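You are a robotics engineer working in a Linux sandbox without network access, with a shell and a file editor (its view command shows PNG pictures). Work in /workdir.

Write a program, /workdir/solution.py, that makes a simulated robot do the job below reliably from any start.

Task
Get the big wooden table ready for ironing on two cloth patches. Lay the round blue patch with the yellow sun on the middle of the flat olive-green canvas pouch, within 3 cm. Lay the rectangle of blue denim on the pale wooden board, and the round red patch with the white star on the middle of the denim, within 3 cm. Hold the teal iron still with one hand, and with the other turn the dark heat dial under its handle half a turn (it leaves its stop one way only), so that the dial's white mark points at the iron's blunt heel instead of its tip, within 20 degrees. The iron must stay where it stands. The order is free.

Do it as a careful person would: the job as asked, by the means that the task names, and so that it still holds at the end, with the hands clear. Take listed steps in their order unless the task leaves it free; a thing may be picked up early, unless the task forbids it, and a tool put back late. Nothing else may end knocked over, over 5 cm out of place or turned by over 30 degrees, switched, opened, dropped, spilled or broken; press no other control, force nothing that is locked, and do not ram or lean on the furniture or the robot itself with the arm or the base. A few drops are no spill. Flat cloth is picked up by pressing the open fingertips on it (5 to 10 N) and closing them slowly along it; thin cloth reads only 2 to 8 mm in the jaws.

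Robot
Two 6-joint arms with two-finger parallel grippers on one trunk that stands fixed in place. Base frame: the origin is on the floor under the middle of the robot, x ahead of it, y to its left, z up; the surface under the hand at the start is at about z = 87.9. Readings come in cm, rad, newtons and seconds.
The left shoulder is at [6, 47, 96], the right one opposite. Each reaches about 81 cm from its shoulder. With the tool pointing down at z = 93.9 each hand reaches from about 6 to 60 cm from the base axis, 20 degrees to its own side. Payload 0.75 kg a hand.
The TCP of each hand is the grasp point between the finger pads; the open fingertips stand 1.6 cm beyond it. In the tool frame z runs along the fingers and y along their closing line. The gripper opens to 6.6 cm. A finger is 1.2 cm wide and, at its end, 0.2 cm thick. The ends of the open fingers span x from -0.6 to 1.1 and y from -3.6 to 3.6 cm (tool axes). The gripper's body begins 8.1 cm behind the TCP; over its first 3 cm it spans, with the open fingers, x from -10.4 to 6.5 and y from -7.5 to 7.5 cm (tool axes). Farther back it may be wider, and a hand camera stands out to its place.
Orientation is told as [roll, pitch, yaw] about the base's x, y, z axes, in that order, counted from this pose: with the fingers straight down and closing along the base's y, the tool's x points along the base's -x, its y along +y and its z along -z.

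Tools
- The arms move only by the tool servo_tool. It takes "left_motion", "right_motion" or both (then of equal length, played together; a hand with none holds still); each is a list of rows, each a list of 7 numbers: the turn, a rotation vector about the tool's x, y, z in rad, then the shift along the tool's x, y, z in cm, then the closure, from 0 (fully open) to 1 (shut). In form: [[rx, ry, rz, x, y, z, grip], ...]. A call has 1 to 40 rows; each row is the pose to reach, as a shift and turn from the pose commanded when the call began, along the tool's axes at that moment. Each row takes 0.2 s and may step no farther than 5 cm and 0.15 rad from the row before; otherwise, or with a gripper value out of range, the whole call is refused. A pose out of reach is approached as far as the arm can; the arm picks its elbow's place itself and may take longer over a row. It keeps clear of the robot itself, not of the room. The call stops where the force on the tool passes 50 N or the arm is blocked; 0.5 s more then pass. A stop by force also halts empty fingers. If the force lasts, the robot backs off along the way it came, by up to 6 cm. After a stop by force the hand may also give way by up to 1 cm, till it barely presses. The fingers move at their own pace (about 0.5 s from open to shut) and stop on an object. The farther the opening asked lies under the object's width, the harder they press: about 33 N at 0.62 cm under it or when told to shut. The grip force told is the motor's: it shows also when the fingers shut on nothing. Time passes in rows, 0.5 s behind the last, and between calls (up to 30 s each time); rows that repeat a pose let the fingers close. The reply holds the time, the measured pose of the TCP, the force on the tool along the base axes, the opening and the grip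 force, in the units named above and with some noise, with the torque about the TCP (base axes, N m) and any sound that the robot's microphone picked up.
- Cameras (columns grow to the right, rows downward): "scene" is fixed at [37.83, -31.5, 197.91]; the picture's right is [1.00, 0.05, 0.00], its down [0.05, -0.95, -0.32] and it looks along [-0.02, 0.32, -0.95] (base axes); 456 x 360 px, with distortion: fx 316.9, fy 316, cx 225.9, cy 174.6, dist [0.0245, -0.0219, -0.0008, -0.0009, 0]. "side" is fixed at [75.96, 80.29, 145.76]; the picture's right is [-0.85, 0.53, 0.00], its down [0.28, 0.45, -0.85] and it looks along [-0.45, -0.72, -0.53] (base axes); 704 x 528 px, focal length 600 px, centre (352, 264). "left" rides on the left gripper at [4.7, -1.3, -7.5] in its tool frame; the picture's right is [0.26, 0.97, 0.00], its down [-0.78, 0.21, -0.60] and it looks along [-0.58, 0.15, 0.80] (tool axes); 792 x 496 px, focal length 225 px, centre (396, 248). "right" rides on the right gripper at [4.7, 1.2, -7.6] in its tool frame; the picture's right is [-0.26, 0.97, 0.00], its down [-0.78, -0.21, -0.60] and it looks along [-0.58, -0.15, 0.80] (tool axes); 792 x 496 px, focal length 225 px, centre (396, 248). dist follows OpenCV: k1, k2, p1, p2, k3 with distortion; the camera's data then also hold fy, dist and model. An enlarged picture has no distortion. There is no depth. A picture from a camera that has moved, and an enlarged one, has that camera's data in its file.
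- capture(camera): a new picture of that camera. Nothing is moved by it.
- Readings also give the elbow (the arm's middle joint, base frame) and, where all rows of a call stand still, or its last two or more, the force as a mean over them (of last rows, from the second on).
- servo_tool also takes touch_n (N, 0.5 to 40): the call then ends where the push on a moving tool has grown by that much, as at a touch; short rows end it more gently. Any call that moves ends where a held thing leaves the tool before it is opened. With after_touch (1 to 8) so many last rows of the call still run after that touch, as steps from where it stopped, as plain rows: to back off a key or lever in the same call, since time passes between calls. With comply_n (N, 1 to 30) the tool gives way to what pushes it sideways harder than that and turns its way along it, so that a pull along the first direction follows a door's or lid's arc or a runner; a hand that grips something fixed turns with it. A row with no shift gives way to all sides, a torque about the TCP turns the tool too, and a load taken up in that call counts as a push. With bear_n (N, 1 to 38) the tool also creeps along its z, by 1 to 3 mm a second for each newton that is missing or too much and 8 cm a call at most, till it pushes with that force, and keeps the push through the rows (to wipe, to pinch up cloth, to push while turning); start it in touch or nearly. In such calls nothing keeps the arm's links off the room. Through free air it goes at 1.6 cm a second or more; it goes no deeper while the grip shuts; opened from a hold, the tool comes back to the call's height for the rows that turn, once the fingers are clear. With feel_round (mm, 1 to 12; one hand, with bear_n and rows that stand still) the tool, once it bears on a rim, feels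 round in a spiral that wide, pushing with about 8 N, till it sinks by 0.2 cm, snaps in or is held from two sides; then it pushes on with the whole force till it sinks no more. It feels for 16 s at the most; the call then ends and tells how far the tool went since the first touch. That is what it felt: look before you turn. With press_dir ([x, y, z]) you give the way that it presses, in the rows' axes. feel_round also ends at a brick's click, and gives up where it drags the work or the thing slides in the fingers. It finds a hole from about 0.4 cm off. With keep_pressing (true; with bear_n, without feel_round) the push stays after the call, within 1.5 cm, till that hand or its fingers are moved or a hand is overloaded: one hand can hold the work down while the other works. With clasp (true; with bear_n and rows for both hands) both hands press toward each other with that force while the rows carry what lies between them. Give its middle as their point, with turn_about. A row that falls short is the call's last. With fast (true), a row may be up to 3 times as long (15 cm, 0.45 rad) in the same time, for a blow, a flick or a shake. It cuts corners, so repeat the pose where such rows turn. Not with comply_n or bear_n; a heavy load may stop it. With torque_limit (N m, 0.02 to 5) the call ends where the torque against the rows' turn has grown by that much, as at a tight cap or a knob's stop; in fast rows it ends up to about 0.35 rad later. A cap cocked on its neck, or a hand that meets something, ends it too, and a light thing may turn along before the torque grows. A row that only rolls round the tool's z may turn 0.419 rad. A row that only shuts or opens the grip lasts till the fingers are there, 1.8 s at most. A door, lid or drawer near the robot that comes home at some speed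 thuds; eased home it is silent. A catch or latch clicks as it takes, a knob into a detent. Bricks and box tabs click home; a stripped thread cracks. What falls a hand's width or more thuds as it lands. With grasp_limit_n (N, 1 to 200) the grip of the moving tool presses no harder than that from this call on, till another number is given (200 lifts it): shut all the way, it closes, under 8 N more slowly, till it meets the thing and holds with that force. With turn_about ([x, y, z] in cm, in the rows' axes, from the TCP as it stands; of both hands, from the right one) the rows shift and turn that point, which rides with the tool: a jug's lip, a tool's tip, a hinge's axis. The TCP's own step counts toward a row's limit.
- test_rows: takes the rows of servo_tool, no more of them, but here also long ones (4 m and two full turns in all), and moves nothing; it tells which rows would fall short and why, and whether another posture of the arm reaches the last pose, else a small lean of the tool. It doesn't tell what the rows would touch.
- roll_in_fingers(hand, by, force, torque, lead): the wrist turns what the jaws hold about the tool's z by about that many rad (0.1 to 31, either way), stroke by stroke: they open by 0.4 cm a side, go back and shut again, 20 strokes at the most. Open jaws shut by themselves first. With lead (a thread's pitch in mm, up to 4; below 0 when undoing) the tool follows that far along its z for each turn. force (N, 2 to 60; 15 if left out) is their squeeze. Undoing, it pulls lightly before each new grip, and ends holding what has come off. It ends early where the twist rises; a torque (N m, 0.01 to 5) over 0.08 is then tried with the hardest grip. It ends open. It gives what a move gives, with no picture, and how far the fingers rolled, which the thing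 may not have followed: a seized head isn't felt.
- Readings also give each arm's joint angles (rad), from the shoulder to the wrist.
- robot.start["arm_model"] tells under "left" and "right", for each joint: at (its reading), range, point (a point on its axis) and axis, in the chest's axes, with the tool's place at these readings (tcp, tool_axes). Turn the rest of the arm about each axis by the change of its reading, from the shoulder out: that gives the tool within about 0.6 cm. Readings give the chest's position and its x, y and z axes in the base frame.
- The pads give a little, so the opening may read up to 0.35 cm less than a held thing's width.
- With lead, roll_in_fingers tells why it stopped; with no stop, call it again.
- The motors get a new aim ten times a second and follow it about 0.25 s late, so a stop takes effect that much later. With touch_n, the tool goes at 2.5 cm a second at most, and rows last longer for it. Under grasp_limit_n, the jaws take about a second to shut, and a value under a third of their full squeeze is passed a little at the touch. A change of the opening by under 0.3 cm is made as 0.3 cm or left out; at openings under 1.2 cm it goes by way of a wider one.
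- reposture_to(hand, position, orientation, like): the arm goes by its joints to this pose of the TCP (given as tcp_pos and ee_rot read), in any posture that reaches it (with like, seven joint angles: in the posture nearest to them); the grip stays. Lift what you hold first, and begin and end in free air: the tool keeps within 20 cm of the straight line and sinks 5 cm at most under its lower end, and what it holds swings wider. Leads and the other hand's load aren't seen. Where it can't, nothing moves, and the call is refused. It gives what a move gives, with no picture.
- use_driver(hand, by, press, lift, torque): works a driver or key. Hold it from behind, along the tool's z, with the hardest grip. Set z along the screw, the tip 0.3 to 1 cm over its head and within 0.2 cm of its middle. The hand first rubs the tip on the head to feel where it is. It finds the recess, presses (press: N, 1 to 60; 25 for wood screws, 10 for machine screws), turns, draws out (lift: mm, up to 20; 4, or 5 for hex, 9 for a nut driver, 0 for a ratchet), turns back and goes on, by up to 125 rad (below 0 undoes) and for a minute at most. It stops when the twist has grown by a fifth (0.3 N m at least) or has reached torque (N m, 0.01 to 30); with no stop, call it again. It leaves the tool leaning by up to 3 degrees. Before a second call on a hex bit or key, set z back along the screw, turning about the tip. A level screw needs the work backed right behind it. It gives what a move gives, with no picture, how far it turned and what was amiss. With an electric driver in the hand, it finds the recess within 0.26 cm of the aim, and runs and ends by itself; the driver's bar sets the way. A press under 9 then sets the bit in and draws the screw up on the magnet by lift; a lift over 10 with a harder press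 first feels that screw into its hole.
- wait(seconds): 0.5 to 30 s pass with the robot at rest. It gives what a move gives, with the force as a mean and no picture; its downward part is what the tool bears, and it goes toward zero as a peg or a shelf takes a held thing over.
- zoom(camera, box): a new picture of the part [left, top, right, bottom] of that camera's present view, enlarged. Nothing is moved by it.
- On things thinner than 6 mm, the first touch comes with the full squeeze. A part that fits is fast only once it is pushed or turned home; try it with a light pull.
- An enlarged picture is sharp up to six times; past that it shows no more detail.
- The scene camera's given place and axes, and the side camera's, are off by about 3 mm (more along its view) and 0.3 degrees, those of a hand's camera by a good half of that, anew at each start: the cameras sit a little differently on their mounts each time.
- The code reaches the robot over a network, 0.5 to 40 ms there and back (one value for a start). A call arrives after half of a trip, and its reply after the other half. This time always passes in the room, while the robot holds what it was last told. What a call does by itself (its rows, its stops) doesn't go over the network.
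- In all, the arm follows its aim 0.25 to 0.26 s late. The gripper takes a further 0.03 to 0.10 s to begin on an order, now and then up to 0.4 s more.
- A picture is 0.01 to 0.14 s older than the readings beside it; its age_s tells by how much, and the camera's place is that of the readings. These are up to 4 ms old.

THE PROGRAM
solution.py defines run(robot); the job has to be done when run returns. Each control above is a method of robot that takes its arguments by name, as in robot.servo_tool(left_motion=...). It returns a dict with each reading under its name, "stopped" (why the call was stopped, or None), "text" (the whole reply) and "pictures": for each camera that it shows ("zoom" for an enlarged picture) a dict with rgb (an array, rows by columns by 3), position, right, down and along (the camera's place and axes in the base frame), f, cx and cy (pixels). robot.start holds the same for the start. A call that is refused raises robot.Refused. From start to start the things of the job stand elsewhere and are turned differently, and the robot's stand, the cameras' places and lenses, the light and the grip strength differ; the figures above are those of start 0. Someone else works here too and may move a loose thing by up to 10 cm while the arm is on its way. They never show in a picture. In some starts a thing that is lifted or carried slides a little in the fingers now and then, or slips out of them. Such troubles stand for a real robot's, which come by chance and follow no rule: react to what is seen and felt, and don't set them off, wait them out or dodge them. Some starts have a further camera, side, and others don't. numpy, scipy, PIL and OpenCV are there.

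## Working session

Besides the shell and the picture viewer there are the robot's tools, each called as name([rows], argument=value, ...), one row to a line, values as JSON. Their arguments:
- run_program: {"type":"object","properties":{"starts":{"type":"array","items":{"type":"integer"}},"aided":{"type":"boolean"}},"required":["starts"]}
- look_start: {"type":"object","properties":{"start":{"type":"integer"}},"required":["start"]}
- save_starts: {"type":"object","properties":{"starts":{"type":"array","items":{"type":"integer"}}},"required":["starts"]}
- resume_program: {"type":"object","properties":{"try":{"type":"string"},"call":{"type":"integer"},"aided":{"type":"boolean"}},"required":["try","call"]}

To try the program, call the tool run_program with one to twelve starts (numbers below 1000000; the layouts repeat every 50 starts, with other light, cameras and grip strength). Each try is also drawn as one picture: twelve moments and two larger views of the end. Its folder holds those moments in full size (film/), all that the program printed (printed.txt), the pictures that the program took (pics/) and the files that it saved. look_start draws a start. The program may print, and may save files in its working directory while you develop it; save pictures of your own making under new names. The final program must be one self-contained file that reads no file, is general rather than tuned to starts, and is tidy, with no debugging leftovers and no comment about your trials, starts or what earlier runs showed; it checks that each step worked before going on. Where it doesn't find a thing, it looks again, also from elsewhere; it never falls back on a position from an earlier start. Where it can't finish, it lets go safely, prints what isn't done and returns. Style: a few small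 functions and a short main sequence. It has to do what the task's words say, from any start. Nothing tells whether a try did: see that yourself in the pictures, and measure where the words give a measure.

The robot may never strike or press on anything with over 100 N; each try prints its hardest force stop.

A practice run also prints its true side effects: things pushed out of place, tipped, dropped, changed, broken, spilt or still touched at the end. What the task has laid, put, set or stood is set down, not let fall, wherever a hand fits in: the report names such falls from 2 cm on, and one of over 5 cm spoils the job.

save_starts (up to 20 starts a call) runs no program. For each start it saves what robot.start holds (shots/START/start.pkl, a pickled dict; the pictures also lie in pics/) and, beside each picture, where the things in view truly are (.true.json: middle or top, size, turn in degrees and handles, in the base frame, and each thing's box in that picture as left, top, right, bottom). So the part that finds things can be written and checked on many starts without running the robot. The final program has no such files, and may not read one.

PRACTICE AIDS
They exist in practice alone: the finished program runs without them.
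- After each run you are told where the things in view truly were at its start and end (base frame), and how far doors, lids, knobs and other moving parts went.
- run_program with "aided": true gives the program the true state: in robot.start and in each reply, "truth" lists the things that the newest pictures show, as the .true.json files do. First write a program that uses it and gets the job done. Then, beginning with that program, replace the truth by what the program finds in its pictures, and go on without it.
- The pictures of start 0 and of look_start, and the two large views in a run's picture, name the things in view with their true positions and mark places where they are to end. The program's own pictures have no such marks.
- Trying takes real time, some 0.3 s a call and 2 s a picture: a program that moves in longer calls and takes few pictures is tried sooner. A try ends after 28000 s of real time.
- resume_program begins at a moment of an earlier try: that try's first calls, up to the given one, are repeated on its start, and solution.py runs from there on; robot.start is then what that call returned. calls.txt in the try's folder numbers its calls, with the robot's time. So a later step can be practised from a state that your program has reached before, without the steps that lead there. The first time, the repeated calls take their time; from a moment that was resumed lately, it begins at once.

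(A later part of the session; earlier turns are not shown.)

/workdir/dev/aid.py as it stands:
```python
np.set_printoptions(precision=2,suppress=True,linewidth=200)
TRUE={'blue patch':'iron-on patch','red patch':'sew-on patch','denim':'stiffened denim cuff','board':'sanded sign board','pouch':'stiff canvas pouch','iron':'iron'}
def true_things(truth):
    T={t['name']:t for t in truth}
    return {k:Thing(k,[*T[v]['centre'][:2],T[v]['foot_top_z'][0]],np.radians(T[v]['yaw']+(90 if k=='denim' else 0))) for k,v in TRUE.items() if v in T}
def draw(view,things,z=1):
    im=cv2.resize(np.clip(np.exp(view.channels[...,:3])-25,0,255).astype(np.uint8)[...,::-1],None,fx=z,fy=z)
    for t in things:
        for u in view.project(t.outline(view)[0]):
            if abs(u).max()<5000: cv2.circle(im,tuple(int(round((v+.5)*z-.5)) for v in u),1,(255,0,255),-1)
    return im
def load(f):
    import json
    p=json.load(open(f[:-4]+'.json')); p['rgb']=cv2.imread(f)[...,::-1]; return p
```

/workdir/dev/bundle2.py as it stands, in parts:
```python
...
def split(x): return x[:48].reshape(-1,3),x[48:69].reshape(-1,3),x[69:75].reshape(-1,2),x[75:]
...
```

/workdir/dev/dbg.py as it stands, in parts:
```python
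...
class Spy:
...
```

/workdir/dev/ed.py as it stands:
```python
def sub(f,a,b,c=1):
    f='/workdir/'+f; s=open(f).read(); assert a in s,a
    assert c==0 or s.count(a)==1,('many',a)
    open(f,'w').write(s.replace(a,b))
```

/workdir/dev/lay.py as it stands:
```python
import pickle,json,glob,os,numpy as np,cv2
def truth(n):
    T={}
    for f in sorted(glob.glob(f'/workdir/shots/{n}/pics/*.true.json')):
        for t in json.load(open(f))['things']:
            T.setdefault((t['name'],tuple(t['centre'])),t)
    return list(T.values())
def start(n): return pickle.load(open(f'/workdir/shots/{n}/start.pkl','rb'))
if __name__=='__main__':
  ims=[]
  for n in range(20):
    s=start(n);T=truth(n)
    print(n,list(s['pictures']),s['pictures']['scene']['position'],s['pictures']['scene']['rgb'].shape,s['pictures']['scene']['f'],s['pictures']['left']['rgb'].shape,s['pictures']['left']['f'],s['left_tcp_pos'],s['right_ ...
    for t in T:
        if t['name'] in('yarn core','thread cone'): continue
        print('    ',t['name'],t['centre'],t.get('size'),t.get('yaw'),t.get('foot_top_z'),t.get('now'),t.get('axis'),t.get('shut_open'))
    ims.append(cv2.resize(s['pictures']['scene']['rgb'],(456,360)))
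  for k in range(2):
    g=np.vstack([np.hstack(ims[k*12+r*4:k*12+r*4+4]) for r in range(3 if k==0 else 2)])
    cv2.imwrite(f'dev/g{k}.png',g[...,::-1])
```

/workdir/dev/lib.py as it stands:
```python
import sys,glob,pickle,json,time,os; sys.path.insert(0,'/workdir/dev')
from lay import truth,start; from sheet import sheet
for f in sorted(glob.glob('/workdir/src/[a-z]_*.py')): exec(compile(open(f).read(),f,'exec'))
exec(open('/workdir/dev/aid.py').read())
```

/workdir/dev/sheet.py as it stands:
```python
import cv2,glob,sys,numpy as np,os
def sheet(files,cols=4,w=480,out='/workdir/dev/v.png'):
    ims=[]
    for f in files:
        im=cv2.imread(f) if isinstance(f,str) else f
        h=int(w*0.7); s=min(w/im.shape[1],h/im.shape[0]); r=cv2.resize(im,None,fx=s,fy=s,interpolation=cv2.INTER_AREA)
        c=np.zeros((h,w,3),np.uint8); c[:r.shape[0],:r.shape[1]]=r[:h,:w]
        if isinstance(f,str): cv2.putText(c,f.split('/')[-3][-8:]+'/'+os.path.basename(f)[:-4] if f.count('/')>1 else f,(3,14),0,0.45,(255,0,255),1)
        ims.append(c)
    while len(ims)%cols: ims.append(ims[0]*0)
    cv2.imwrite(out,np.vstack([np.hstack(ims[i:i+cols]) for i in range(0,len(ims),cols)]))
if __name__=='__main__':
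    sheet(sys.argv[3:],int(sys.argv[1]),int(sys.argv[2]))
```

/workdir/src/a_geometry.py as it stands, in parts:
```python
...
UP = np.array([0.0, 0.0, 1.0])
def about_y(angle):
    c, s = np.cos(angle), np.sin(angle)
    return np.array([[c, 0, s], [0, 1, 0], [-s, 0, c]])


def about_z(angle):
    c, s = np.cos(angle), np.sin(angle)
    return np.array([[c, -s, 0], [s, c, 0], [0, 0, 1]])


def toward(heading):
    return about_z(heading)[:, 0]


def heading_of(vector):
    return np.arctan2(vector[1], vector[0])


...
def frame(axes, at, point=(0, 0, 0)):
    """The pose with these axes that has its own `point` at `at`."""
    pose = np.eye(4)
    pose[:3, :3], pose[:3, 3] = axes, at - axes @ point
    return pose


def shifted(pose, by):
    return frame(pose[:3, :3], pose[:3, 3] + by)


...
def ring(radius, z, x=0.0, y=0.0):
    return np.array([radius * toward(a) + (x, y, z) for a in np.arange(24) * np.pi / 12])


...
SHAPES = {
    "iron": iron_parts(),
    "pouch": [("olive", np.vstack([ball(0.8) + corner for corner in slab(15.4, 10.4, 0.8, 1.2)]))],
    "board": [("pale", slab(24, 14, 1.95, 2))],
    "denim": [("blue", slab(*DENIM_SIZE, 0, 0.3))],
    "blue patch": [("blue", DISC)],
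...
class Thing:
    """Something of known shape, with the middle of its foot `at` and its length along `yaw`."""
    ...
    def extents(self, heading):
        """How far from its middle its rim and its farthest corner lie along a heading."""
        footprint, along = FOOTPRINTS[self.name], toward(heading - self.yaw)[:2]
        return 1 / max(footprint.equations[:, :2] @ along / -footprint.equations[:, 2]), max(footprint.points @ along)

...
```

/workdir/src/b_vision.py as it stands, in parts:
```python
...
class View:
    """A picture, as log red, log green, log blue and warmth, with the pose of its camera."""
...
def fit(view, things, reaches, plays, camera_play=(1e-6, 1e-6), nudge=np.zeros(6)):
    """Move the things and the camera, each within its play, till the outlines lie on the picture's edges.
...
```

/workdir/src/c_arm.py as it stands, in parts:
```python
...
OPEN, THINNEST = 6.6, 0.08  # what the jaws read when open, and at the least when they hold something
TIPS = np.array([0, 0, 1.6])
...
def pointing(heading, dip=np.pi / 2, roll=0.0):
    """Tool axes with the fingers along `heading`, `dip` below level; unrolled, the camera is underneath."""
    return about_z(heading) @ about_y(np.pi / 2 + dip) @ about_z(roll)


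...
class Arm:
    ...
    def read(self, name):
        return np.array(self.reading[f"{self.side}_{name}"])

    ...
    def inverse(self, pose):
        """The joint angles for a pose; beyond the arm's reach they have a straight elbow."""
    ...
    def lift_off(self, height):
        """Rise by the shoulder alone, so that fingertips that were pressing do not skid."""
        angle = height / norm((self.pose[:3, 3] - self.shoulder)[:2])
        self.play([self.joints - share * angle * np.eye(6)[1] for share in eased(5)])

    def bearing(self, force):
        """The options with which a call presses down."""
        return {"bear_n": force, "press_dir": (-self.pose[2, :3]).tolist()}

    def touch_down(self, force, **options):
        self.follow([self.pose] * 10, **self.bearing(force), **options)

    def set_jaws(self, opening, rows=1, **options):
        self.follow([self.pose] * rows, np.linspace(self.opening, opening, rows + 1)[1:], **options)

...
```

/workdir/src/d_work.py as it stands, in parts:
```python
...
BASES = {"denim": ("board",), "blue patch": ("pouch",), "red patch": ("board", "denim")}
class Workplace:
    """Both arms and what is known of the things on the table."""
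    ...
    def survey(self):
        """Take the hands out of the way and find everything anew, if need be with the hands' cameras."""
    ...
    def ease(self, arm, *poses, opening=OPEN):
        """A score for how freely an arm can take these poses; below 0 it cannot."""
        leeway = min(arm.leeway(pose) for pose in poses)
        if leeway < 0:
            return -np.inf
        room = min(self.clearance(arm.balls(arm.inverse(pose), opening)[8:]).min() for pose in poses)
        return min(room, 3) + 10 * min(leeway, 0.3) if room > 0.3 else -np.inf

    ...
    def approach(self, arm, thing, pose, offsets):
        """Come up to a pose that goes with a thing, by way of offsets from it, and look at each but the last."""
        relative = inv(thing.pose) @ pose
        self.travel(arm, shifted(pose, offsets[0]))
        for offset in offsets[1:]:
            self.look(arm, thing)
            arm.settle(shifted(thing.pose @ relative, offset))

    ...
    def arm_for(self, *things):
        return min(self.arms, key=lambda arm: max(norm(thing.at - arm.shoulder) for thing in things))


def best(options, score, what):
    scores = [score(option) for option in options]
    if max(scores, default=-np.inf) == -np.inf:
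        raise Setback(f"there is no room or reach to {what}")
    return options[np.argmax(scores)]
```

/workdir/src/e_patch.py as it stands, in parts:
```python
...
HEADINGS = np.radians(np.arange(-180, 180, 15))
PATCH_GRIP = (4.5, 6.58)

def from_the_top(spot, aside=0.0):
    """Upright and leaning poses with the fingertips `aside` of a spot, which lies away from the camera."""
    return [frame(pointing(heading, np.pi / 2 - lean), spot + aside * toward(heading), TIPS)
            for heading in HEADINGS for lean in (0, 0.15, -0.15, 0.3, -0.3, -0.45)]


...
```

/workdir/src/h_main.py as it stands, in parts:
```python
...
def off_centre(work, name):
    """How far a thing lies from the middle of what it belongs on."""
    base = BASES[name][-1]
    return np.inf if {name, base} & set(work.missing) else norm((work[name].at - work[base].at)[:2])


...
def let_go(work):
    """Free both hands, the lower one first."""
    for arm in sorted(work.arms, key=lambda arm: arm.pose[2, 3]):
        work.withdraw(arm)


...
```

```bash
cd /workdir && cat dev/m7.py dev/m8.py; for r in runs/03[0-7]*; do echo == $r; head -c 700 $r/printed.txt; done
```

```text
def run(robot):
    robot=Spy(robot); work=Workplace(robot); a=work.arms[1]; V=work.capture('side'); K=[0]
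    def shot(s=''):
        box=V.box_round(a.read('tcp_pos')+slab(9,9,-3,2)); K[0]+=1
        cv2.imwrite(f'h{K[0]:02d}.jpg',robot.zoom(camera='right',box=[200,30,600,310])['pictures']['zoom']['rgb'][...,::-1])
        cv2.imwrite(f's{K[0]:02d}.jpg',robot.zoom(camera='side',box=box)['pictures']['zoom']['rgb'][...,::-1]); print(s,tstr('red patch'),a.pose[:3,3],a.read('finger_gap'),a.read('gripper_force'))
    work.survey(); patch=work['red patch']
    sc=lambda pose: work.ease(a,pose,shifted(pose,7*UP))-15*abs(pose[2,0])-.2*abs(a.inverse(pose)[5])
    work.approach(a,patch,best(from_the_top(patch.at,3),sc,''),(7*UP,2*UP,.5*UP))
    a.touch_down(2); a.glide(shifted(a.pose,2.4*np.cross(a.pose[:3,1],-UP)),stride=.4,**a.bearing(2)); shot('wedged')
    a.set_jaws(0,grasp_limit_n=6); shot('shut')
    del work.things['red patch']
    a.lift_off(3.5); shot('lifted')
    base=work['denim']
    work.approach(a,base,best(from_the_top(base.top,1.7),sc,''),(2.3*UP,.8*UP)); shot('over')
    a.touch_down(2); shot('down')
    a.release(); shot('open')
    a.glide(shifted(a.pose,1.5*np.cross(a.pose[:3,1],UP)+2*UP),stride=.6); shot('out')
    a.lift_off(3); shot('off')
def run(robot):
    robot=Spy(robot); work=Workplace(robot); a=work.arms[1]; K=[0]; side='side' in robot.start['pictures']
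    V=work.capture('side') if side else None
    def shot(s,pic=True):
        if side: p=robot.zoom(camera='side',box=V.box_round(a.read('tcp_pos')+slab(8,8,-3,2)))
        else: p=robot.zoom(camera='right',box=[200,30,600,310])
        if pic: cv2.imwrite(f's{K[0]:02d}_{s}.jpg',p['pictures']['zoom']['rgb'][...,::-1])
        t=TR['sew-on patch']; return f"{s} g{a.read('finger_gap'):.1f} f{a.read('gripper_force'):.0f} z{t['centre'][2]-Z:.1f} t{t['tilt']}"
    def soft(f,*x,**k):
        try: f(*x,**k)
        except Setback as e: out.append('STOP'); f(*x,**k)
    work.survey(); home=np.array([*HOME,88.]) if HOME else work['red patch'].at+(0,0,0); Z=TR['sew-on patch']['centre'][2]; off=work['red patch'].at-TR['sew-on patch']['centre']
    def get():
        t=TR['sew-on patch']; p=work.things['red patch']=Thing('red patch',(*(t['centre']+off)[:2],88),0); return p,t['yaw']
    for kind,rel in TRIALS:
        K[0]+=1; out=[]; patch,yaw=get()
        if norm(patch.at-home)>3.3: slide(work,a,patch,home); patch,yaw=get()
        yaw=np.radians(yaw+rel)
        sc=lambda pose: work.ease(a,pose,shifted(pose,7*UP))-15*abs(pose[2,0])-.2*abs(a.inverse(pose)[5])
        def poses(spot,aside,y=0,tilt=0): return best([frame(pointing(h)@Rotation.from_rotvec((tilt,0,0)).as_matrix(),spot+aside*toward(h),TIPS+(0,y,0)) for h in (yaw,yaw+np.pi)],sc,'')
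        try:
            METHOD(kind,work,a,patch,poses,soft); out.append(shot('1shut')); axes=a.pose[:3,:3]
            del work.things['red patch']; a.lift_off(3.5); a.check_grip('',.08,6.58)
            a.glide(shifted(a.pose,(3,3,0))); a.glide(frame(axes,home+3*UP,TIPS)); out.append(shot('2up'))
            a.settle(shifted(a.pose,-2.2*UP)); PUT(kind,a); out.append(shot('3open')); p=a.pose
            AWAY(kind,a); out.append(shot('4off')); out.append(placed(inv(p),TR['sew-on patch']['centre']+off)[:2].round(1))
        except Setback as e:
            out.append(str(e)[-70:][:30]); a.release(); a.lift_off(3); out.append(shot('5fail'))
        robot.capture(camera='right'); print(K[0],kind,rel,'|',*out,sep=' ')
def METHOD(kind,work,a,patch,poses,soft):
    a.set_jaws(kind[1])
    if kind[0]=='top':
        work.approach(a,patch,poses(patch.top,0),(6*UP,2*UP,.5*UP)); a.touch_down(kind[2])
        soft(a.set_jaws,0,rows=38,grasp_limit_n=200,**a.bearing(kind[2]))
    elif kind[0]=='one':
        work.approach(a,patch,poses(patch.top,0,kind[1]/2-4.1,kind[3]),(6*UP,2*UP,.5*UP)); a.touch_down(kind[2])
        soft(a.set_jaws,0,rows=16,grasp_limit_n=200,**a.bearing(kind[2]))
    else:
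        work.approach(a,patch,poses(patch.at,np.sqrt(3.5**2-kind[1]**2/4)+1.6),(6*UP,2*UP,.5*UP))
        a.touch_down(2); g=shifted(a.pose,2.4*np.cross(a.pose[:3,1],-UP))
        for _ in range(2): a.glide(g,stride=.4,**a.bearing(2))
        print('  ',placed(inv(a.pose),g[:3,3])[:2].round(1),a.read('finger_gap'),end=' ')
        soft(a.set_jaws,0,rows=kind[2],grasp_limit_n=kind[3])
    soft(a.set_jaws,0)
def PUT(kind,a):
    if kind[0]=='rim': a.touch_down(2)
    a.set_jaws(0,grasp_limit_n=200); a.set_jaws(OPEN,rows=10); a.release()
def AWAY(kind,a):
    if kind[0]=='rim': a.glide(shifted(a.pose,1.5*np.cross(a.pose[:3,1],UP)+2*UP),stride=.6)
    a.lift_off(3)
HOME=None
TRIALS=[(('rim',6.4,n,f),r) for n,f in ((1,16),(6,200)) for r in (0,35,65,90,135)]
== runs/030_start16
low [58.4, -24.5, 92.0] yaw -101.0 tilt 9  [ 53.5  -26.13  91.76]
(0.9, 0.2) [58.5, -24.7, 92.1] yaw -99.0 tilt 11  [ 53.33 -25.97  92.06]
(1.1, 0.4) [58.5, -24.9, 92.0] yaw -97.0 tilt 10  [ 53.18 -26.21  91.85]
(1.25, 0.6) [58.4, -24.9, 92.0] yaw -97.0 tilt 10  [ 53.02 -26.01  91.8 ]
(1.4, 0.8) [58.3, -25.0, 92.0] yaw -96.0 tilt 9  [ 52.71 -26.18  91.71]
(1.4, 1.6) [57.4, -25.2, 91.9] yaw -97.0 tilt 8  [ 51.79 -26.21  91.53]
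(1.4, 2.4) [56.8, -25.3, 92.0] yaw -97.0 tilt 10  [ 51.15 -26.23  91.82]
up [56.5, -25.3, 91.1] yaw -98.0 tilt 0  [ 51.11 -26.12  96.91]
== runs/031_start27
down [49.5, -20.0, 88.1] yaw -88.0 tilt 0  [ 49.85 -21.33  89.74] 5.6 0.0
half [49.7, -20.2, 88.1] yaw -87.0 tilt 0  [ 49.52 -20.88  89.8 ] 3.0 6.4
shut [50.0, -20.4, 88.1] yaw -87.0 tilt 0  [ 49.54 -20.94  89.74] 0.0 25.6
lifted [50.0, -20.4, 88.1] yaw -87.0 tilt 0  [ 49.94 -21.21  92.63] 0.0 25.3
over [50.0, -20.4, 88.1] yaw -87.0 tilt 0  [ 55.44 -40.14  92.61] 0.0 25.5
down [50.0, -20.4, 88.1] yaw -87.0 tilt 0  [ 55.79 -39.99  92.11] 0.0 26.0
open [50.0, -20.4, 88.1] yaw -87.0 tilt 0  [ 55.89 -40.29  92.15] 6.58 0.0
off [50.0, -20.4, 88.1] yaw -87.0 tilt 0  [ 55.86 -39.93  96.79] 6.61 0.0
== runs/032_start27
wedged [49.3, -20.0, 88.1] yaw -90.0 tilt 0  [ 50.21 -19.45  89.95] 6.61 0.0
shut [49.2, -20.1, 88.6] yaw -89.0 tilt 9  [ 50.12 -19.51  89.83] 6.44 3.8
lifted [49.5, -21.1, 93.1] yaw -83.0 tilt 34  [ 50.39 -20.26  93.51] 4.68 0.2
Traceback (most recent call last):
  File "solution.py", line 1161, in run
    work.approach(a,base,best(from_the_top(base.top,1.7),sc,''),(2.3*UP,.8*UP)); shot('over')
    ~~~~~~~~~~~~~^^^^^^^^^^^^^^^^^^^^^^^^^^^^^^^^^^^^^^^^^^^^^^^^^^^^^^^^^^^^^^
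1 ('top', 6.0, 10) 0 | 1shut g0.0 f26 z0.0 t0 2up g0.0 f26 z0.0 t0 3open g6.5 f0 z0.1 t2 4off g6.5 f0 z0.0 t0 [-0.2  2.2]
2 ('top', 6.0, 10) 45 | 1shut g0.0 f26 z0.0 t0 2up g0.0 f26 z0.0 t0 3open g6.6 f0 z0.0 t0 4off g6.6 f0 z0.0 t0 [ 1.1 -2. ]
3 ('top', 6.0, 10) 90 | 1shut g0.0 f25 z0.0 t0 2up g0.0 f26 z0.0 t0 3open g6.6 f0 z0.0 t0 4off g6.6 f0 z0.0 t0 [ 1.6 -0.8]
4 ('top', 6.6, 8) 0 | 1shut g0.0 f26 z0.0 t0 2up g0.0 f26 z0.0 t0 3open g6.5 f0 z0.0 t0 4off g6.6 f0 z0.0 t0 [0.4 4.5]
5 ('top', 6.6, 8) 90 | 1shut g0.0 f26 z0.0 t0 2up g0.0 f26 z0.0 t0 3open g6.6 f0 z0.0 t0 4off g6.6 f0 z0.0 t0 [3.  0.5]
6 ('rim', 200) 0 | 1shut g1.6 f32 z2.2 t35 2up g1.5 f31 z5.0 t39 3open g6.5 f0 z0.7 t10 4off == runs/034_start27
1 ('rim', 5.2) 0 | 1shut g0.0 f26 z0.0 t0 2up g0.0 f26 z0.0 t0 3open g6.5 f0 z0.0 t2 4off g6.6 f0 z0.0 t0 [ 2.7 -2.1]
2 ('rim', 5.2) 22 | 1shut g0.0 f26 z0.0 t0 2up g0.0 f26 z0.0 t0 3open g6.5 f0 z0.0 t0 4off g6.6 f0 z0.0 t0 [ 5.7 -0.8]
3 ('rim', 5.2) 45 | STOP e held thing left the tool; th 5fail g6.6 f0 z0.0 t0
4 ('rim', 5.2) 67 | 1shut g0.0 f24 z0.0 t0 2up g0.0 f24 z0.0 t0 3open g6.5 f0 z0.0 t0 4off g6.5 f0 z0.0 t0 [9.6 4.6]
5 ('rim', 5.2) 90 |  5fail g5.2 f0 z0.0 t0
Traceback (most recent call last):
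  File "solution.py", line 1164, in run
    aside=METHOD(kind,work,a,patch,poses,soft); out.append(shot('1shut')); axes=a.pose[:3,:3]
  File "solution.py", line 1174, in METHOD
    work.appr== runs/035_start27
1 ('top', 6.2, 2) 0 | 1shut g0.0 f26 z0.0 t0 the  is not in the jaws, which 5fail g6.5 f0 z0.0 t0
2 ('top', 6.2, 5) 90 | 1shut g0.0 f23 z0.0 t0 the  is not in the jaws, which 5fail g6.6 f0 z0.0 t0
3 ('one', 6.2, 6, 0.025) 0 | 1shut g0.0 f26 z0.0 t0 the  is not in the jaws, which 5fail g6.6 f0 z0.0 t0
4 ('one', 6.2, 6, 0.025) 90 | 1shut g0.0 f26 z0.0 t0 the  is not in the jaws, which 5fail g6.6 f0 z0.0 t0
5 ('one', 6.2, 6, 0.045) 0 | 1shut g0.0 f26 z0.0 t0 the  is not in the jaws, which 5fail g6.6 f0 z0.0 t0
6 ('one', 6.2, 6, 0.045) 45 | 1shut g0.0 f26 z0.0 t0 the  is not in the jaws, which 5fail g6.6 f0 z0.0 t0
7 ('one', 6.2, 6, 0.045) 90 | 1shut g0.0 f26 z0.0 t0 the  is not in the jaws, whi== runs/036_start27
1 ('one', 6.2, 6, 0.02) 0 | 1shut g0.6 f33 z2.3 t89 2up g0.3 f33 z3.6 t83 s are from after the stop); th 5fail g6.6 f0 z0.0 t180
2 ('one', 6.2, 6, 0.02) 45 | 1shut g0.0 f22 z0.0 t180 the  is not in the jaws, which 5fail g6.6 f0 z0.0 t180
3 ('one', 6.2, 6, 0.02) 90 | 1shut g0.0 f26 z0.0 t180 the  is not in the jaws, which 5fail g6.5 f0 z0.0 t180
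4 ('one', 6.2, 6, 0.035) 0 | 1shut g0.0 f26 z0.0 t180 the  is not in the jaws, which 5fail g6.6 f0 z0.0 t180
5 ('one', 6.2, 6, 0.035) 45 | 1shut g0.0 f24 z0.0 t180 the  is not in the jaws, which 5fail g6.6 f0 z0.0 t180
6 ('one', 6.2, 6, 0.035) 90 | 1shut g0.0 f26 z0.0 t180 the  is not in the jaws, which 5fail g6.6 f0 z0.0 t180
7 ('one', 6.2, 6, 0.05) == runs/037_start24
   [0.2 0.3] 6.3 1 ('rim', 6.4, 1, 16) 0 | 1shut g1.5 f16 z2.2 t52 2up g1.2 f17 z5.0 t55 3open g6.6 f0 z0.0 t0 4off g6.6 f0 z0.0 t0 [3.2 0. ]
   [ 0.2 -0.1] 6.27 2 ('rim', 6.4, 1, 16) 35 | 1shut g2.0 f16 z2.5 t57 2up g1.9 f16 z5.5 t64 3open g6.6 f0 z0.4 t4 4off g6.6 f0 z0.0 t0 [2.6 0.1]
   [ 0.3 -0.3] 6.33 3 ('rim', 6.4, 1, 16) 65 | 1shut g2.0 f16 z2.0 t35 2up g2.0 f16 z5.2 t35 3open g6.6 f0 z0.0 t0 4off g6.6 f0 z0.0 t0 [3.7 0.1]
   [ 0.3 -0.3] 6.33 4 ('rim', 6.4, 1, 16) 90 | 1shut g1.4 f1 z0.0 t0 the  is not in the jaws, which 5fail g6.6 f0 z0.0 t0
   [-2.2 -0. ] 6.22 5 ('rim', 6.4, 1, 16) 135 | 1shut g0.3 f16 z3.3 t89 2up g0.3 f15 z6.6 t95 3open g6.6 f0 z0.0 t0 4off g6.6 f0 z0.0 t0 [ 4.6 -== runs/037_start77
   [-0.  -0.2] 6.34 1 ('rim', 6.4, 1, 16) 0 | 1shut g1.8 f14 z2.0 t19 2up g1.8 f15 z4.3 t19 3open g6.5 f0 z0.9 t16 4off g6.6 f0 z5.3 t13 [-0.5 -0.1]
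2 ('rim', 6.4, 1, 16) 35 | the red patch is not where it  5fail g6.3 f0 z9.7 t8
3 ('rim', 6.4, 1, 16) 65 | the red patch is not where it  5fail g6.3 f1 z9.0 t6
4 ('rim', 6.4, 1, 16) 90 | the red patch is not where it  5fail g6.3 f0 z9.8 t10
Traceback (most recent call last):
  File "solution.py", line 1163, in run
    if norm(patch.
```

```bash
cd /workdir && python3 -c "
import cv2
a=cv2.imread('start0/pics/000_scene.png'); b=cv2.imread('start0/pics/000_side.png'); print(a.shape,b.shape)
cv2.imwrite('dev/v.png',cv2.hconcat([cv2.resize(a,None,fx=720/a.shape[0],fy=720/a.shape[0]),cv2.resize(b,None,fx=720/b.shape[0],fy=720/b.shape[0])]))"; cat shots/0/pics/000_scene.true.json | python3 -c "
import json,sys; d=json.load(sys.stdin); print([k for k in d]); print([t for t in d['things'] if 'board' in t['name']])"
```

```text
(360, 456, 3) (528, 704, 3)
['time_s', 'things']
[{'name': 'sanded sign board', 'centre': [45.9, -24.2, 88.9], 'size': [24.0, 14.0, 2.0], 'yaw': -96.0, 'tilt': 0, 'foot_top_z': [87.9, 89.9], 'box': [225, 221, 275, 301]}]
```

View /workdir/dev/v.png

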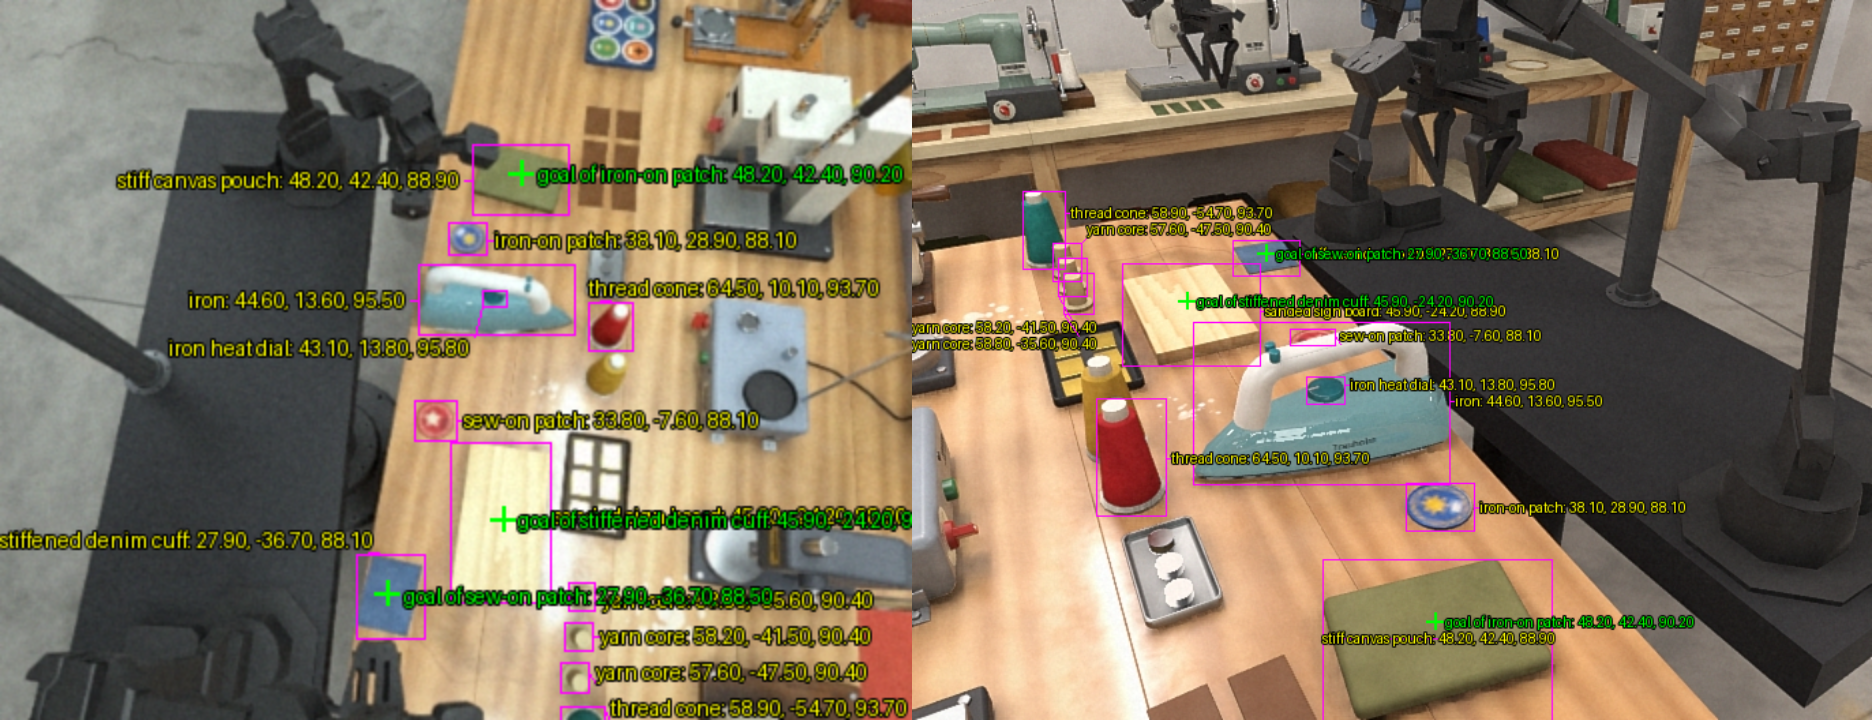

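```bash
cd /workdir && cat > src/f_nudge.py <<'E'
# ---------------------------------------------------------------- putting right what lies off the middle

def straddling(spot, heading, tilt):
    """Poses with the fingertips round a spot, in line with a heading and the one ahead raised by a tilt."""
    poses = [pointing(heading + side * np.pi / 2, np.pi / 2 - lean) for side in (1, -1) for lean in LEANS]
    return [frame(about_z(heading) @ about_y(-tilt) @ about_z(-heading) @ axes, spot, TIPS) for axes in poses]


def nudge(work, name):
    """Press one fingertip on a thing and the other on its base, and shut the jaws to draw it to the middle."""
    thing, base = work[name], work[BASES[name][-1]]
    arm = work.arm_for(thing)
    heading, off = heading_of(thing.at - base.at), norm((thing.at - base.at)[:2])
    rim = off - thing.extents(heading)[0]
    pin = max(rim - off - 0.5, 0.8 - base.extents(heading)[0], rim + 1.5 - OPEN)
    stroke = min(off, rim - pin - 0.4)
    spot = (base.top + thing.top) / 2 + (pin + (OPEN - off) / 2) * toward(heading)
    poses = straddling(spot, heading, (thing.top - base.top)[2] / (OPEN - stroke / 2))
    pose = best(poses, lambda pose: upright_ease(work, arm, pose), f"nudge the {name}")
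    arm.set_jaws(OPEN)
    work.approach(arm, thing, pose, (7 * UP, 2 * UP, 0.5 * UP))
    arm.touch_down(5)
    arm.set_jaws(OPEN - stroke, rows=12, grasp_limit_n=200, **arm.bearing(5))
    arm.lift_off(6)


E
python3 - <<'E'
import sys; sys.path.insert(0,'dev')
from ed import sub
sub('src/e_patch.py','for lean in (0, 0.15, -0.15, 0.3, -0.3, -0.45)]','''for lean in LEANS]


def upright_ease(work, arm, pose, *shifts):
    """A score for how freely and how upright a hand comes down to a pose, and to these shifts from it."""
    poses = [shifted(pose, by + height * UP) for by in (0, *shifts) for height in (0, 7)]
    return work.ease(arm, *poses) - 12 * abs(pose[2, 0]) - 0.3 * abs(arm.inverse(pose)[5])''')
sub('src/e_patch.py','PATCH_GRIP = ','LEANS = (0, 0.15, -0.15, 0.3, -0.3, -0.45)\nPATCH_GRIP = ')
E
cat > dev/m10.py <<'E'
# nudge experiment: push a thing off the middle by opening, then nudge it back
def run(robot):
    robot=Spy(robot); work=Workplace(robot); let_go(work); work.survey()
    def tr(): return {k:np.array(TR[TRUE[k]]['centre'][:2]) for k in ('red patch','denim','board','blue patch','pouch')}
    def rep(s,a):
        work.survey(); b=tr(); B=BASES[name][-1]
        print(name,s,'off %.1f -> %.1f (seen %.1f)'%(norm(a[name]-a[B]),norm(b[name]-b[B]),off_centre(work,name)),*[f'{k[:3]} {(b[k]-a[k]).round(1)}' for k in a if norm(b[k]-a[k])>.15])
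    for name in BASES:
        if name=='denim' and off_centre(work,'red patch')<3: continue
        if off_centre(work,name)>3: continue
        for h in (0.5,4):
          try:
            for _ in range(2):
                if off_centre(work,name)>2.4: break
                thing=work[name]; base=work[BASES[name][-1]]; arm=work.arm_for(thing); a=tr()
                H=h if name!='red patch' else base.yaw+h
                arm.set_jaws(2.4); spot=thing.top-.15*UP-(thing.extents(H)[0]-.6)*toward(H)
                work.approach(arm,thing,best(straddling(spot,H,.3/4.3),lambda p:upright_ease(work,arm,p),'x'),(7*UP,2*UP,.5*UP))
                arm.touch_down(5); arm.set_jaws(OPEN,rows=12,grasp_limit_n=200,**arm.bearing(5)); arm.lift_off(6); rep('out',a)
            a=tr(); nudge(work,name); rep('NUDGE',a)
          except Setback as e: print(name,e); let_go(work); work.survey()
E
dev/mk m10; grep -c . runs/038_start3/calls.txt
```

```text
1223 solution.py
163
```

resume_program(try="038_start0", call=127, aided=true)

```text
start 0: the program ran to its end; ended at 294 s after 66 calls; force stops 0; side effects: none; picture: runs/041_start0/film.png
truly, at the start (base frame, cm): iron-on patch middle [38.1, 28.9, 88.1], turned -131.0 degrees; stiff canvas pouch middle [48.2, 42.4, 88.9], turned -15.0 degrees; stiffened denim cuff middle [27.9, -36.7, 88.1], turned 171.0 degrees; sanded sign board middle [45.9, -24.2, 88.9], turned -96.0 degrees; sew-on patch middle [33.8, -7.6, 88.1], turned 72.0 degrees; iron middle [44.6, 13.6, 95.5], turned 172.0 degrees; iron heat dial middle [43.1, 13.8, 95.8], turned to 0.0 degrees (shut 0.0, open 270.0); yarn core middle [57.6, -47.5, 90.4], turned -96.0 degrees; thread cone middle [58.9, -54.7, 93.7], turned -146.0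 degrees; yarn core middle [58.2, -41.5, 90.4], turned -96.0 degrees; yarn core middle [58.8, -35.6, 90.4], turned -96.0 degrees; thread cone middle [64.5, 10.1, 93.7], turned 108.0 degrees
truly, at the end (base frame, cm): iron-on patch middle [38.1, 28.9, 88.1], turned -131.0 degrees; stiff canvas pouch middle [48.2, 42.4, 88.9], turned -15.0 degrees; stiffened denim cuff middle [46.3, -25.1, 90.1], turned -139.0 degrees; sanded sign board middle [45.9, -24.2, 88.9], turned -96.0 degrees; sew-on patch middle [46.2, -24.9, 90.4], turned 26.0 degrees; iron middle [44.6, 13.6, 95.5], turned 172.0 degrees; iron heat dial middle [43.1, 13.8, 95.8], turned to 0.0 degrees (shut 0.0, open 270.0); thread cone middle [58.9, -54.7, 93.7], turned -146.0 degrees
truly, parts that move: iron heat dial turns from 0 (shut) to 270 (open) degrees: 0 at the start, 0 to 0 on the way, 0 at the end
red patch the red patch is not where it was
red patch out off 0.5 -> 0.2 (seen 0.2) den [-0.3 -0.1]
red patch the red patch is not where it was
```

resume_program(try="026_start0", call=212, aided=true)

```text
start 0: the program ran to its end; ended at 852 s after 243 calls; force stops 0; side effects: none; picture: runs/042_start0/film.png
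truly, at the start (base frame, cm): iron-on patch middle [38.1, 28.9, 88.1], turned -131.0 degrees; stiff canvas pouch middle [48.2, 42.4, 88.9], turned -15.0 degrees; stiffened denim cuff middle [27.9, -36.7, 88.1], turned 171.0 degrees; sanded sign board middle [45.9, -24.2, 88.9], turned -96.0 degrees; sew-on patch middle [33.8, -7.6, 88.1], turned 72.0 degrees; iron middle [44.6, 13.6, 95.5], turned 172.0 degrees; iron heat dial middle [43.1, 13.8, 95.8], turned to 0.0 degrees (shut 0.0, open 270.0); yarn core middle [57.6, -47.5, 90.4], turned -96.0 degrees; thread cone middle [58.9, -54.7, 93.7], turned -146.0 degrees; yarn core middle [58.2, -41.5, 90.4], turned -96.0 degrees; yarn core middle [58.8, -35.6, 90.4], turned -96.0 degrees; thread cone middle [64.5, 10.1, 93.7], turned 108.0 degrees
truly, at the end (base frame, cm): iron-on patch middle [47.7, 42.0, 90.1], turned -104.0 degrees; stiff canvas pouch middle [47.5, 42.2, 88.9], turned -16.0 degrees; stiffened denim cuff middle [46.4, -23.7, 90.1], turned -166.0 degrees; sanded sign board middle [46.1, -23.6, 88.9], turned -96.0 degrees; sew-on patch middle [33.8, -7.6, 88.1], turned 72.0 degrees; iron middle [44.7, 13.8, 95.5], turned 171.0 degrees; iron heat dial middle [43.2, 14.0, 95.8], turned to 179.8 degrees (shut 0.0, open 270.0); thread cone middle [58.9, -54.7, 93.7], turned -146.0 degrees
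truly, parts that move: iron heat dial turns from 0 (shut) to 270 (open) degrees: 0 at the start, 0 to 179.8 on the way, 179.8 at the end
denim out off 0.3 -> 0.6 (seen 0.6) boa [-0.7 -0.4]
denim out off 0.6 -> 1.7 (seen 1.7) den [0.6 0.3] boa [-0.4 -0.2]
denim NUDGE off 1.7 -> 1.2 (seen 1.3) den [-0.4 -0.3]
denim out off 1.2 -> 0.9 (seen 0.9) den [0.4 0.3] boa [0.6 0.6]
denim out off 0.9 -> 0.3 (seen 0.4) boa [0.6 0.6]
denim NUDGE off 0.3 -> 0.3 (seen 0.3)
blue patch out off 0.1 -> 0.4 (seen 0.6) blu [-0.2 -0.1] pou [-0.5 -0.2]
blue patch out off 0.4 -> 0.7 (seen 0.8) blu [-0.5 -0.3] pou [-0.7 -0.4]
blue patch NUDGE off 0.7 -> 0.5 (seen 0.7)
blue patch out off 0.5 -> 0.3 (seen 0.4) blu [0.3 0.1] pou [0.5 0.3]
blue patch out off 0.3 -> 0.3 (seen 0.3)
blue patch NUDGE off 0.3 -> 0.3 (seen 0.2)
```

```bash
cd /workdir && dev/lg 041_start0 | grep -e look -e SETB | head -12; python3 dev/sheet.py 3 600 $(ls runs/041_start0/fit*.jpg | head -6); python3 -c "
import sys; sys.path.insert(0,'dev')
from lay import truth
print([(t['name'],t['size'],t['foot_top_z']) for t in truth(0)[:5]])"
```

```text
 look 10 [-0.1 -0.4 0.2] [1.6 1.1 0.6] red patch m0.55 s0.96 at [ 45.9 -24.7] -2 d0.3 true [46.1,-24.9,90.4] yaw 26.0 |tab 1.0 0.2 |iro 0.2 0.1 |pou 0.1 0.3 |boa 0.9 0.6 
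 look 11 [ 0. -0.1 -0.1] [ 0. 0. -0.] red patch m0.41 s0.97 at [ 45.9 -24.8] -4 d0.0 true [46.1,-24.9,90.4] yaw 26.0 |tab 1.0 0.2 |iro 0.3 0.1 |pou 0.1 0.3 |boa 1.0 0.4 |
 look 12 [-0. -0. -0.] [ 0. -0. 0.] red patch m0.39 s0.97 at [ 45.9 -24.7] -4 d0.0 true [46.1,-24.9,90.4] yaw 26.0 |tab 1.0 0.2 |iro 0.3 0.1 |pou 0.1 0.3 |boa 1.0 0.4 |de
 look 19 [-0.1 -0.1 -0.2] [-0.2 -0.4 0.2] red patch m0.64 s1.00 at [ 46.1 -25.1] -3 d0.1 true [46.1,-24.9,90.4] yaw 26.0 |tab 1.0 0.1 |iro 0.7 0.4 |pou 0.4 1.0 |boa 0.8 0
 look 20 [0.1 0.1 0. ] [-0. 0.3 -0.2] red patch m0.43 s0.85 at [ 46.3 -25. ] -3 d0.2 true [46.1,-24.9,90.4] yaw 26.0 |tab 0.2 0.4 |iro 0.7 0.3 |pou 0.2 1.0 |boa 0.8 0.5 |
 look 27 [-0.1 -0.1 0. ] [ 0. -0.3 -0.2] red patch m0.51 s0.95 at [ 46.2 -25. ] -3 d0.1 true [46.2,-24.9,90.4] yaw 26.0 |tab 0.6 0.3 |iro 0.7 0.4 |pou 0.5 1.0 |boa 0.8 0.
 look 28 [ 0.1 0. -0. ] [ 0. 0.4 -0. ] red patch m0.40 s0.85 at [ 46.4 -25. ] -3 d0.2 true [46.2,-24.9,90.4] yaw 26.0 |tab 0.2 0.4 |iro 0.6 0.4 |pou 0.2 1.0 |boa 0.8 0.5 
 look 29 [0. 0. 0.] [-0. 0. 0.] red patch m0.40 s0.85 at [ 46.4 -25. ] -4 d0.2 true [46.2,-24.9,90.4] yaw 26.0 |tab 0.2 0.5 |iro 0.6 0.4 |pou 0.2 1.0 |boa 0.8 0.5 |blu 0.
[('iron-on patch', [7.0, 7.0, 0.3], [87.9, 88.2]), ('stiff canvas pouch', [17.0, 12.0, 2.0], [87.9, 89.9]), ('stiffened denim cuff', [8.5, 11.0, 0.3], [87.9, 88.2]), ('sanded sign board', [24.0, 14.0, 2.0], [87.9, 89.9]), ('sew-on patch', [7.0, 7.0, 0.3], [87.9, 88.2])]
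```

View /workdir/dev/v.png

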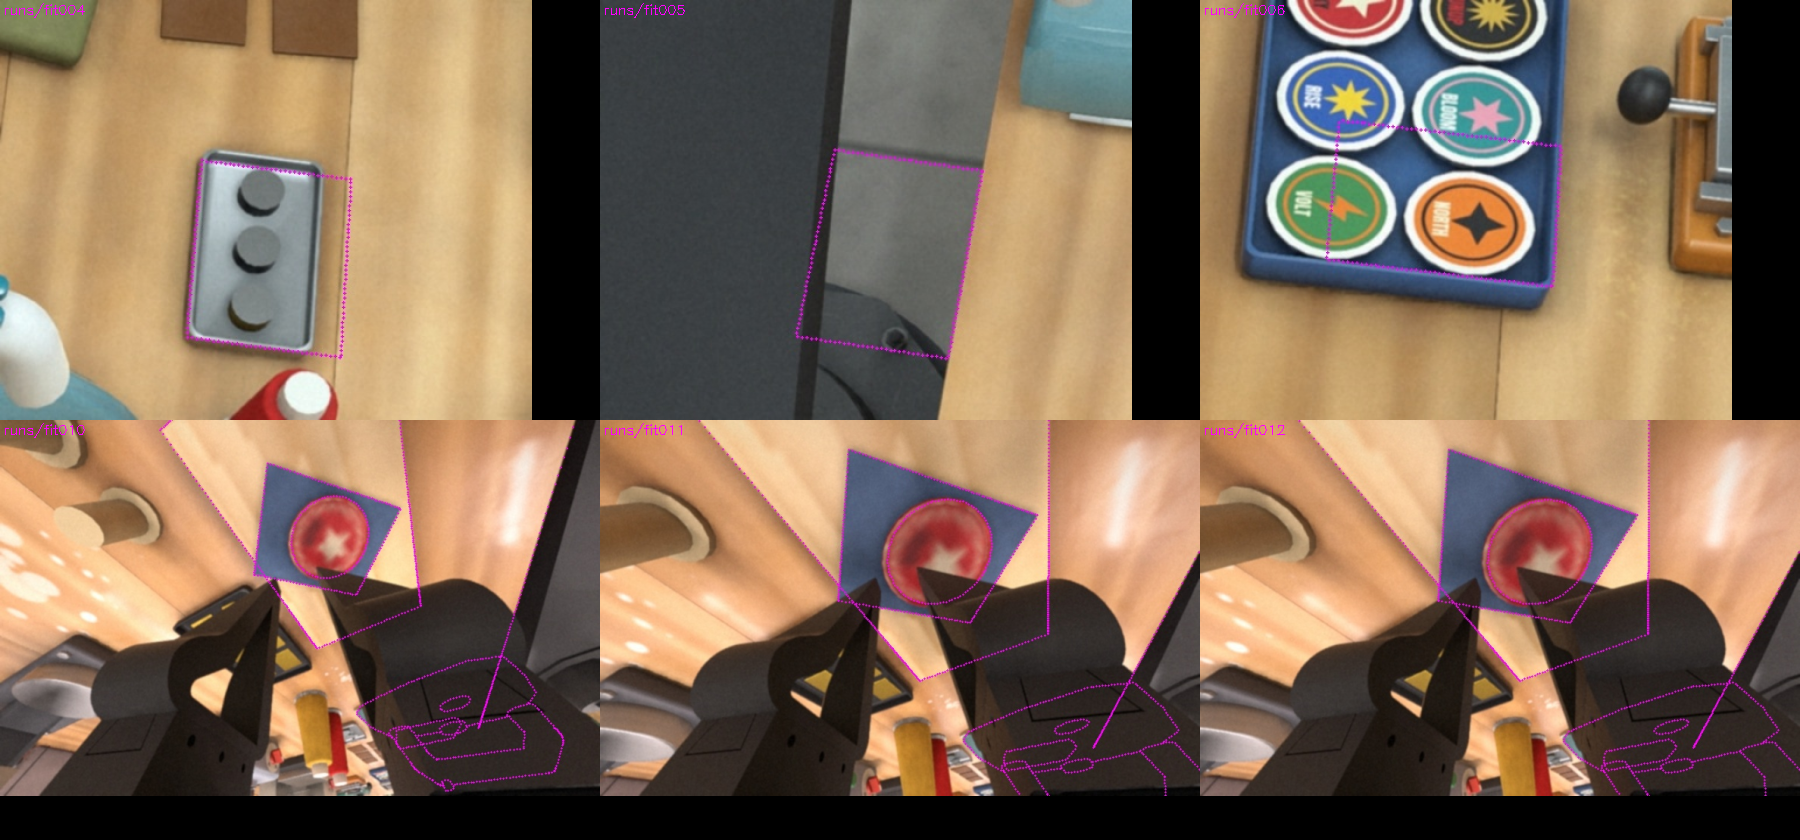

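```bash
cd /workdir && cat dev/t11.py | head -16; cat > dev/t14.py <<'E'
exec(open('/workdir/dev/lib.py').read())
def looks(run):
    fs=sorted(glob.glob(f'/workdir/runs/{run}/pics/*_[lr]*.png'))[2:]; L={}
    for f in sorted(glob.glob(f'/workdir/runs/{run}/look*.pkl')): d=pickle.load(open(f,'rb')); L.setdefault(d[0],d)
    return list(zip(fs[-len(L):],L.values()))
for run,name in (('041_start0','red patch'),('042_start0','blue patch')):
  Ls=[l for l in looks(run) if l[1][2][0][0]==name][:5]
  for r in (3.4,3.5,3.55,3.6,3.65,3.7):
    SHAPES[name]=[(name.split()[0],np.vstack([ring(r-.1,.03),ring(r,.15),ring(r-.1,.3)]))]; o=[]
    for f,(c,p0,T,pl,p,_) in Ls:
        v=View(load(f)); v.pose=p; T=[Thing(*t) for t in T]; fit(v,T,(12,7,4,4,3),pl,(.8,.035)); o.append(T[0].match)
    print(name,r,np.round(o,2))
E
python3 dev/t14.py
```

```text
from lib import *
from multiprocessing import Pool
def getlook(f):
    n,pose,T,plays,res,TR=pickle.load(open(f,'rb')); d=os.path.dirname(f)
    v=View(load([p for p in sorted(glob.glob(f'{d}/pics/*.png')) if p.endswith(('left.png','right.png')) and '/000_' not in p][sorted(glob.glob(d+'/look*.pkl')).index(f)])); v.pose=pose
    return v,[(Table if k=='table' else Thing)(k,a,y) for k,a,y in T],plays,res
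def one(f):
    v,T,plays,res=getlook(f); t0=time.time(); p,U=fit_hand_view(v,T,plays); dt=time.time()-t0; rel=inv(U[0].pose)@p; out=[]; g=np.random.default_rng(len(f)+int(f[-7:-4]))
    for k in range(3):
        v.pose=frame(Rotation.from_rotvec(g.normal(size=3)*.03).as_matrix()@p[:3,:3],p[:3,3]+g.normal(size=3)*.9); q,W=fit_hand_view(v,T,plays)
        out.append((norm(placed(inv(q),W[0].top)-placed(inv(p),U[0].top)),W[0].match))
    return f[5:],U[0].match,dt,out
if __name__=='__main__':
    F=sorted(sum([glob.glob(f'runs/{r}/look*.pkl') for r in sys.argv[2:]],[])); F=[f for i,f in enumerate(F) if i%int(sys.argv[1])==0 or f.endswith('011.pkl')]
    O=Pool(2).map(one,F); E=np.array([o[3] for o in O]).reshape(-1,2)
    print(len(F),'time',np.mean([o[2] for o in O]),'match',np.percentile([o[1] for o in O],[0,10,50]),'bad',(E[:,0]>.4).mean(),E[E[:,0]>.4].round(2).tolist())Traceback (most recent call last):
  File "/workdir/dev/t14.py", line 11, in <module>
    v=View(load(f)); v.pose=p; T=[Thing(*t) for t in T]; fit(v,T,(12,7,4,4,3),pl,(.8,.035)); o.append(T[0].match)
                                                         ~~~^^^^^^^^^^^^^^^^^^^^^^^^^^^^^^^
  File "/workdir/src/b_vision.py", line 98, in fit
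    points, normals, offsets, weights = edges(view, thing, reach)
                                        ~~~~~^^^^^^^^^^^^^^^^^^^^
  File "/workdir/src/b_vision.py", line 58, in edges
    points, normals, tints = thing.outline(view)
                             ~~~~~~~~~~~~~^^^^^^
  File "/workdir/src/a_geometry.py", line 169, in outline
    parts = [(colour, placed(self.pose, corners)) for colour, corners in SHAPES[self.name]]
                                                                         ~~~~~~^^^^^^^^^^^
KeyError: 'table'
```

```bash
cd /workdir && sed -i "s/T=\[Thing(\*t) for t in T\]/T=[(Table if t[0]=='table' else Thing)(*t) for t in T]/; s/3.65,3.7)/3.65,3.7,3.8)/" dev/t14.py && python3 dev/t14.py
```

```text
red patch 3.4 [0.12 0.04 0.39 0.4 ]
red patch 3.5 [0.11 0.09 0.42 0.41]
red patch 3.55 [0.12 0.11 0.87 0.45]
red patch 3.6 [0.11 0.07 0.92 0.69]
red patch 3.65 [0.11 0.07 0.89 0.96]
red patch 3.7 [0.11 0.08 0.59 0.65]
red patch 3.8 [0.09 0.08 0.43 0.49]
blue patch 3.4 [0.62 0.56 0.12 0.24 0.17]
blue patch 3.5 [0.55 0.64 0.12 0.24 0.15]
blue patch 3.55 [1.   1.   0.12 0.25 0.12]
blue patch 3.6 [1.   0.97 0.16 0.25 0.1 ]
blue patch 3.65 [0.94 0.7  0.16 0.23 0.13]
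blue patch 3.7 [0.7  0.62 0.2  0.23 0.11]
blue patch 3.8 [0.47 0.42 0.23 0.19 0.11]
```

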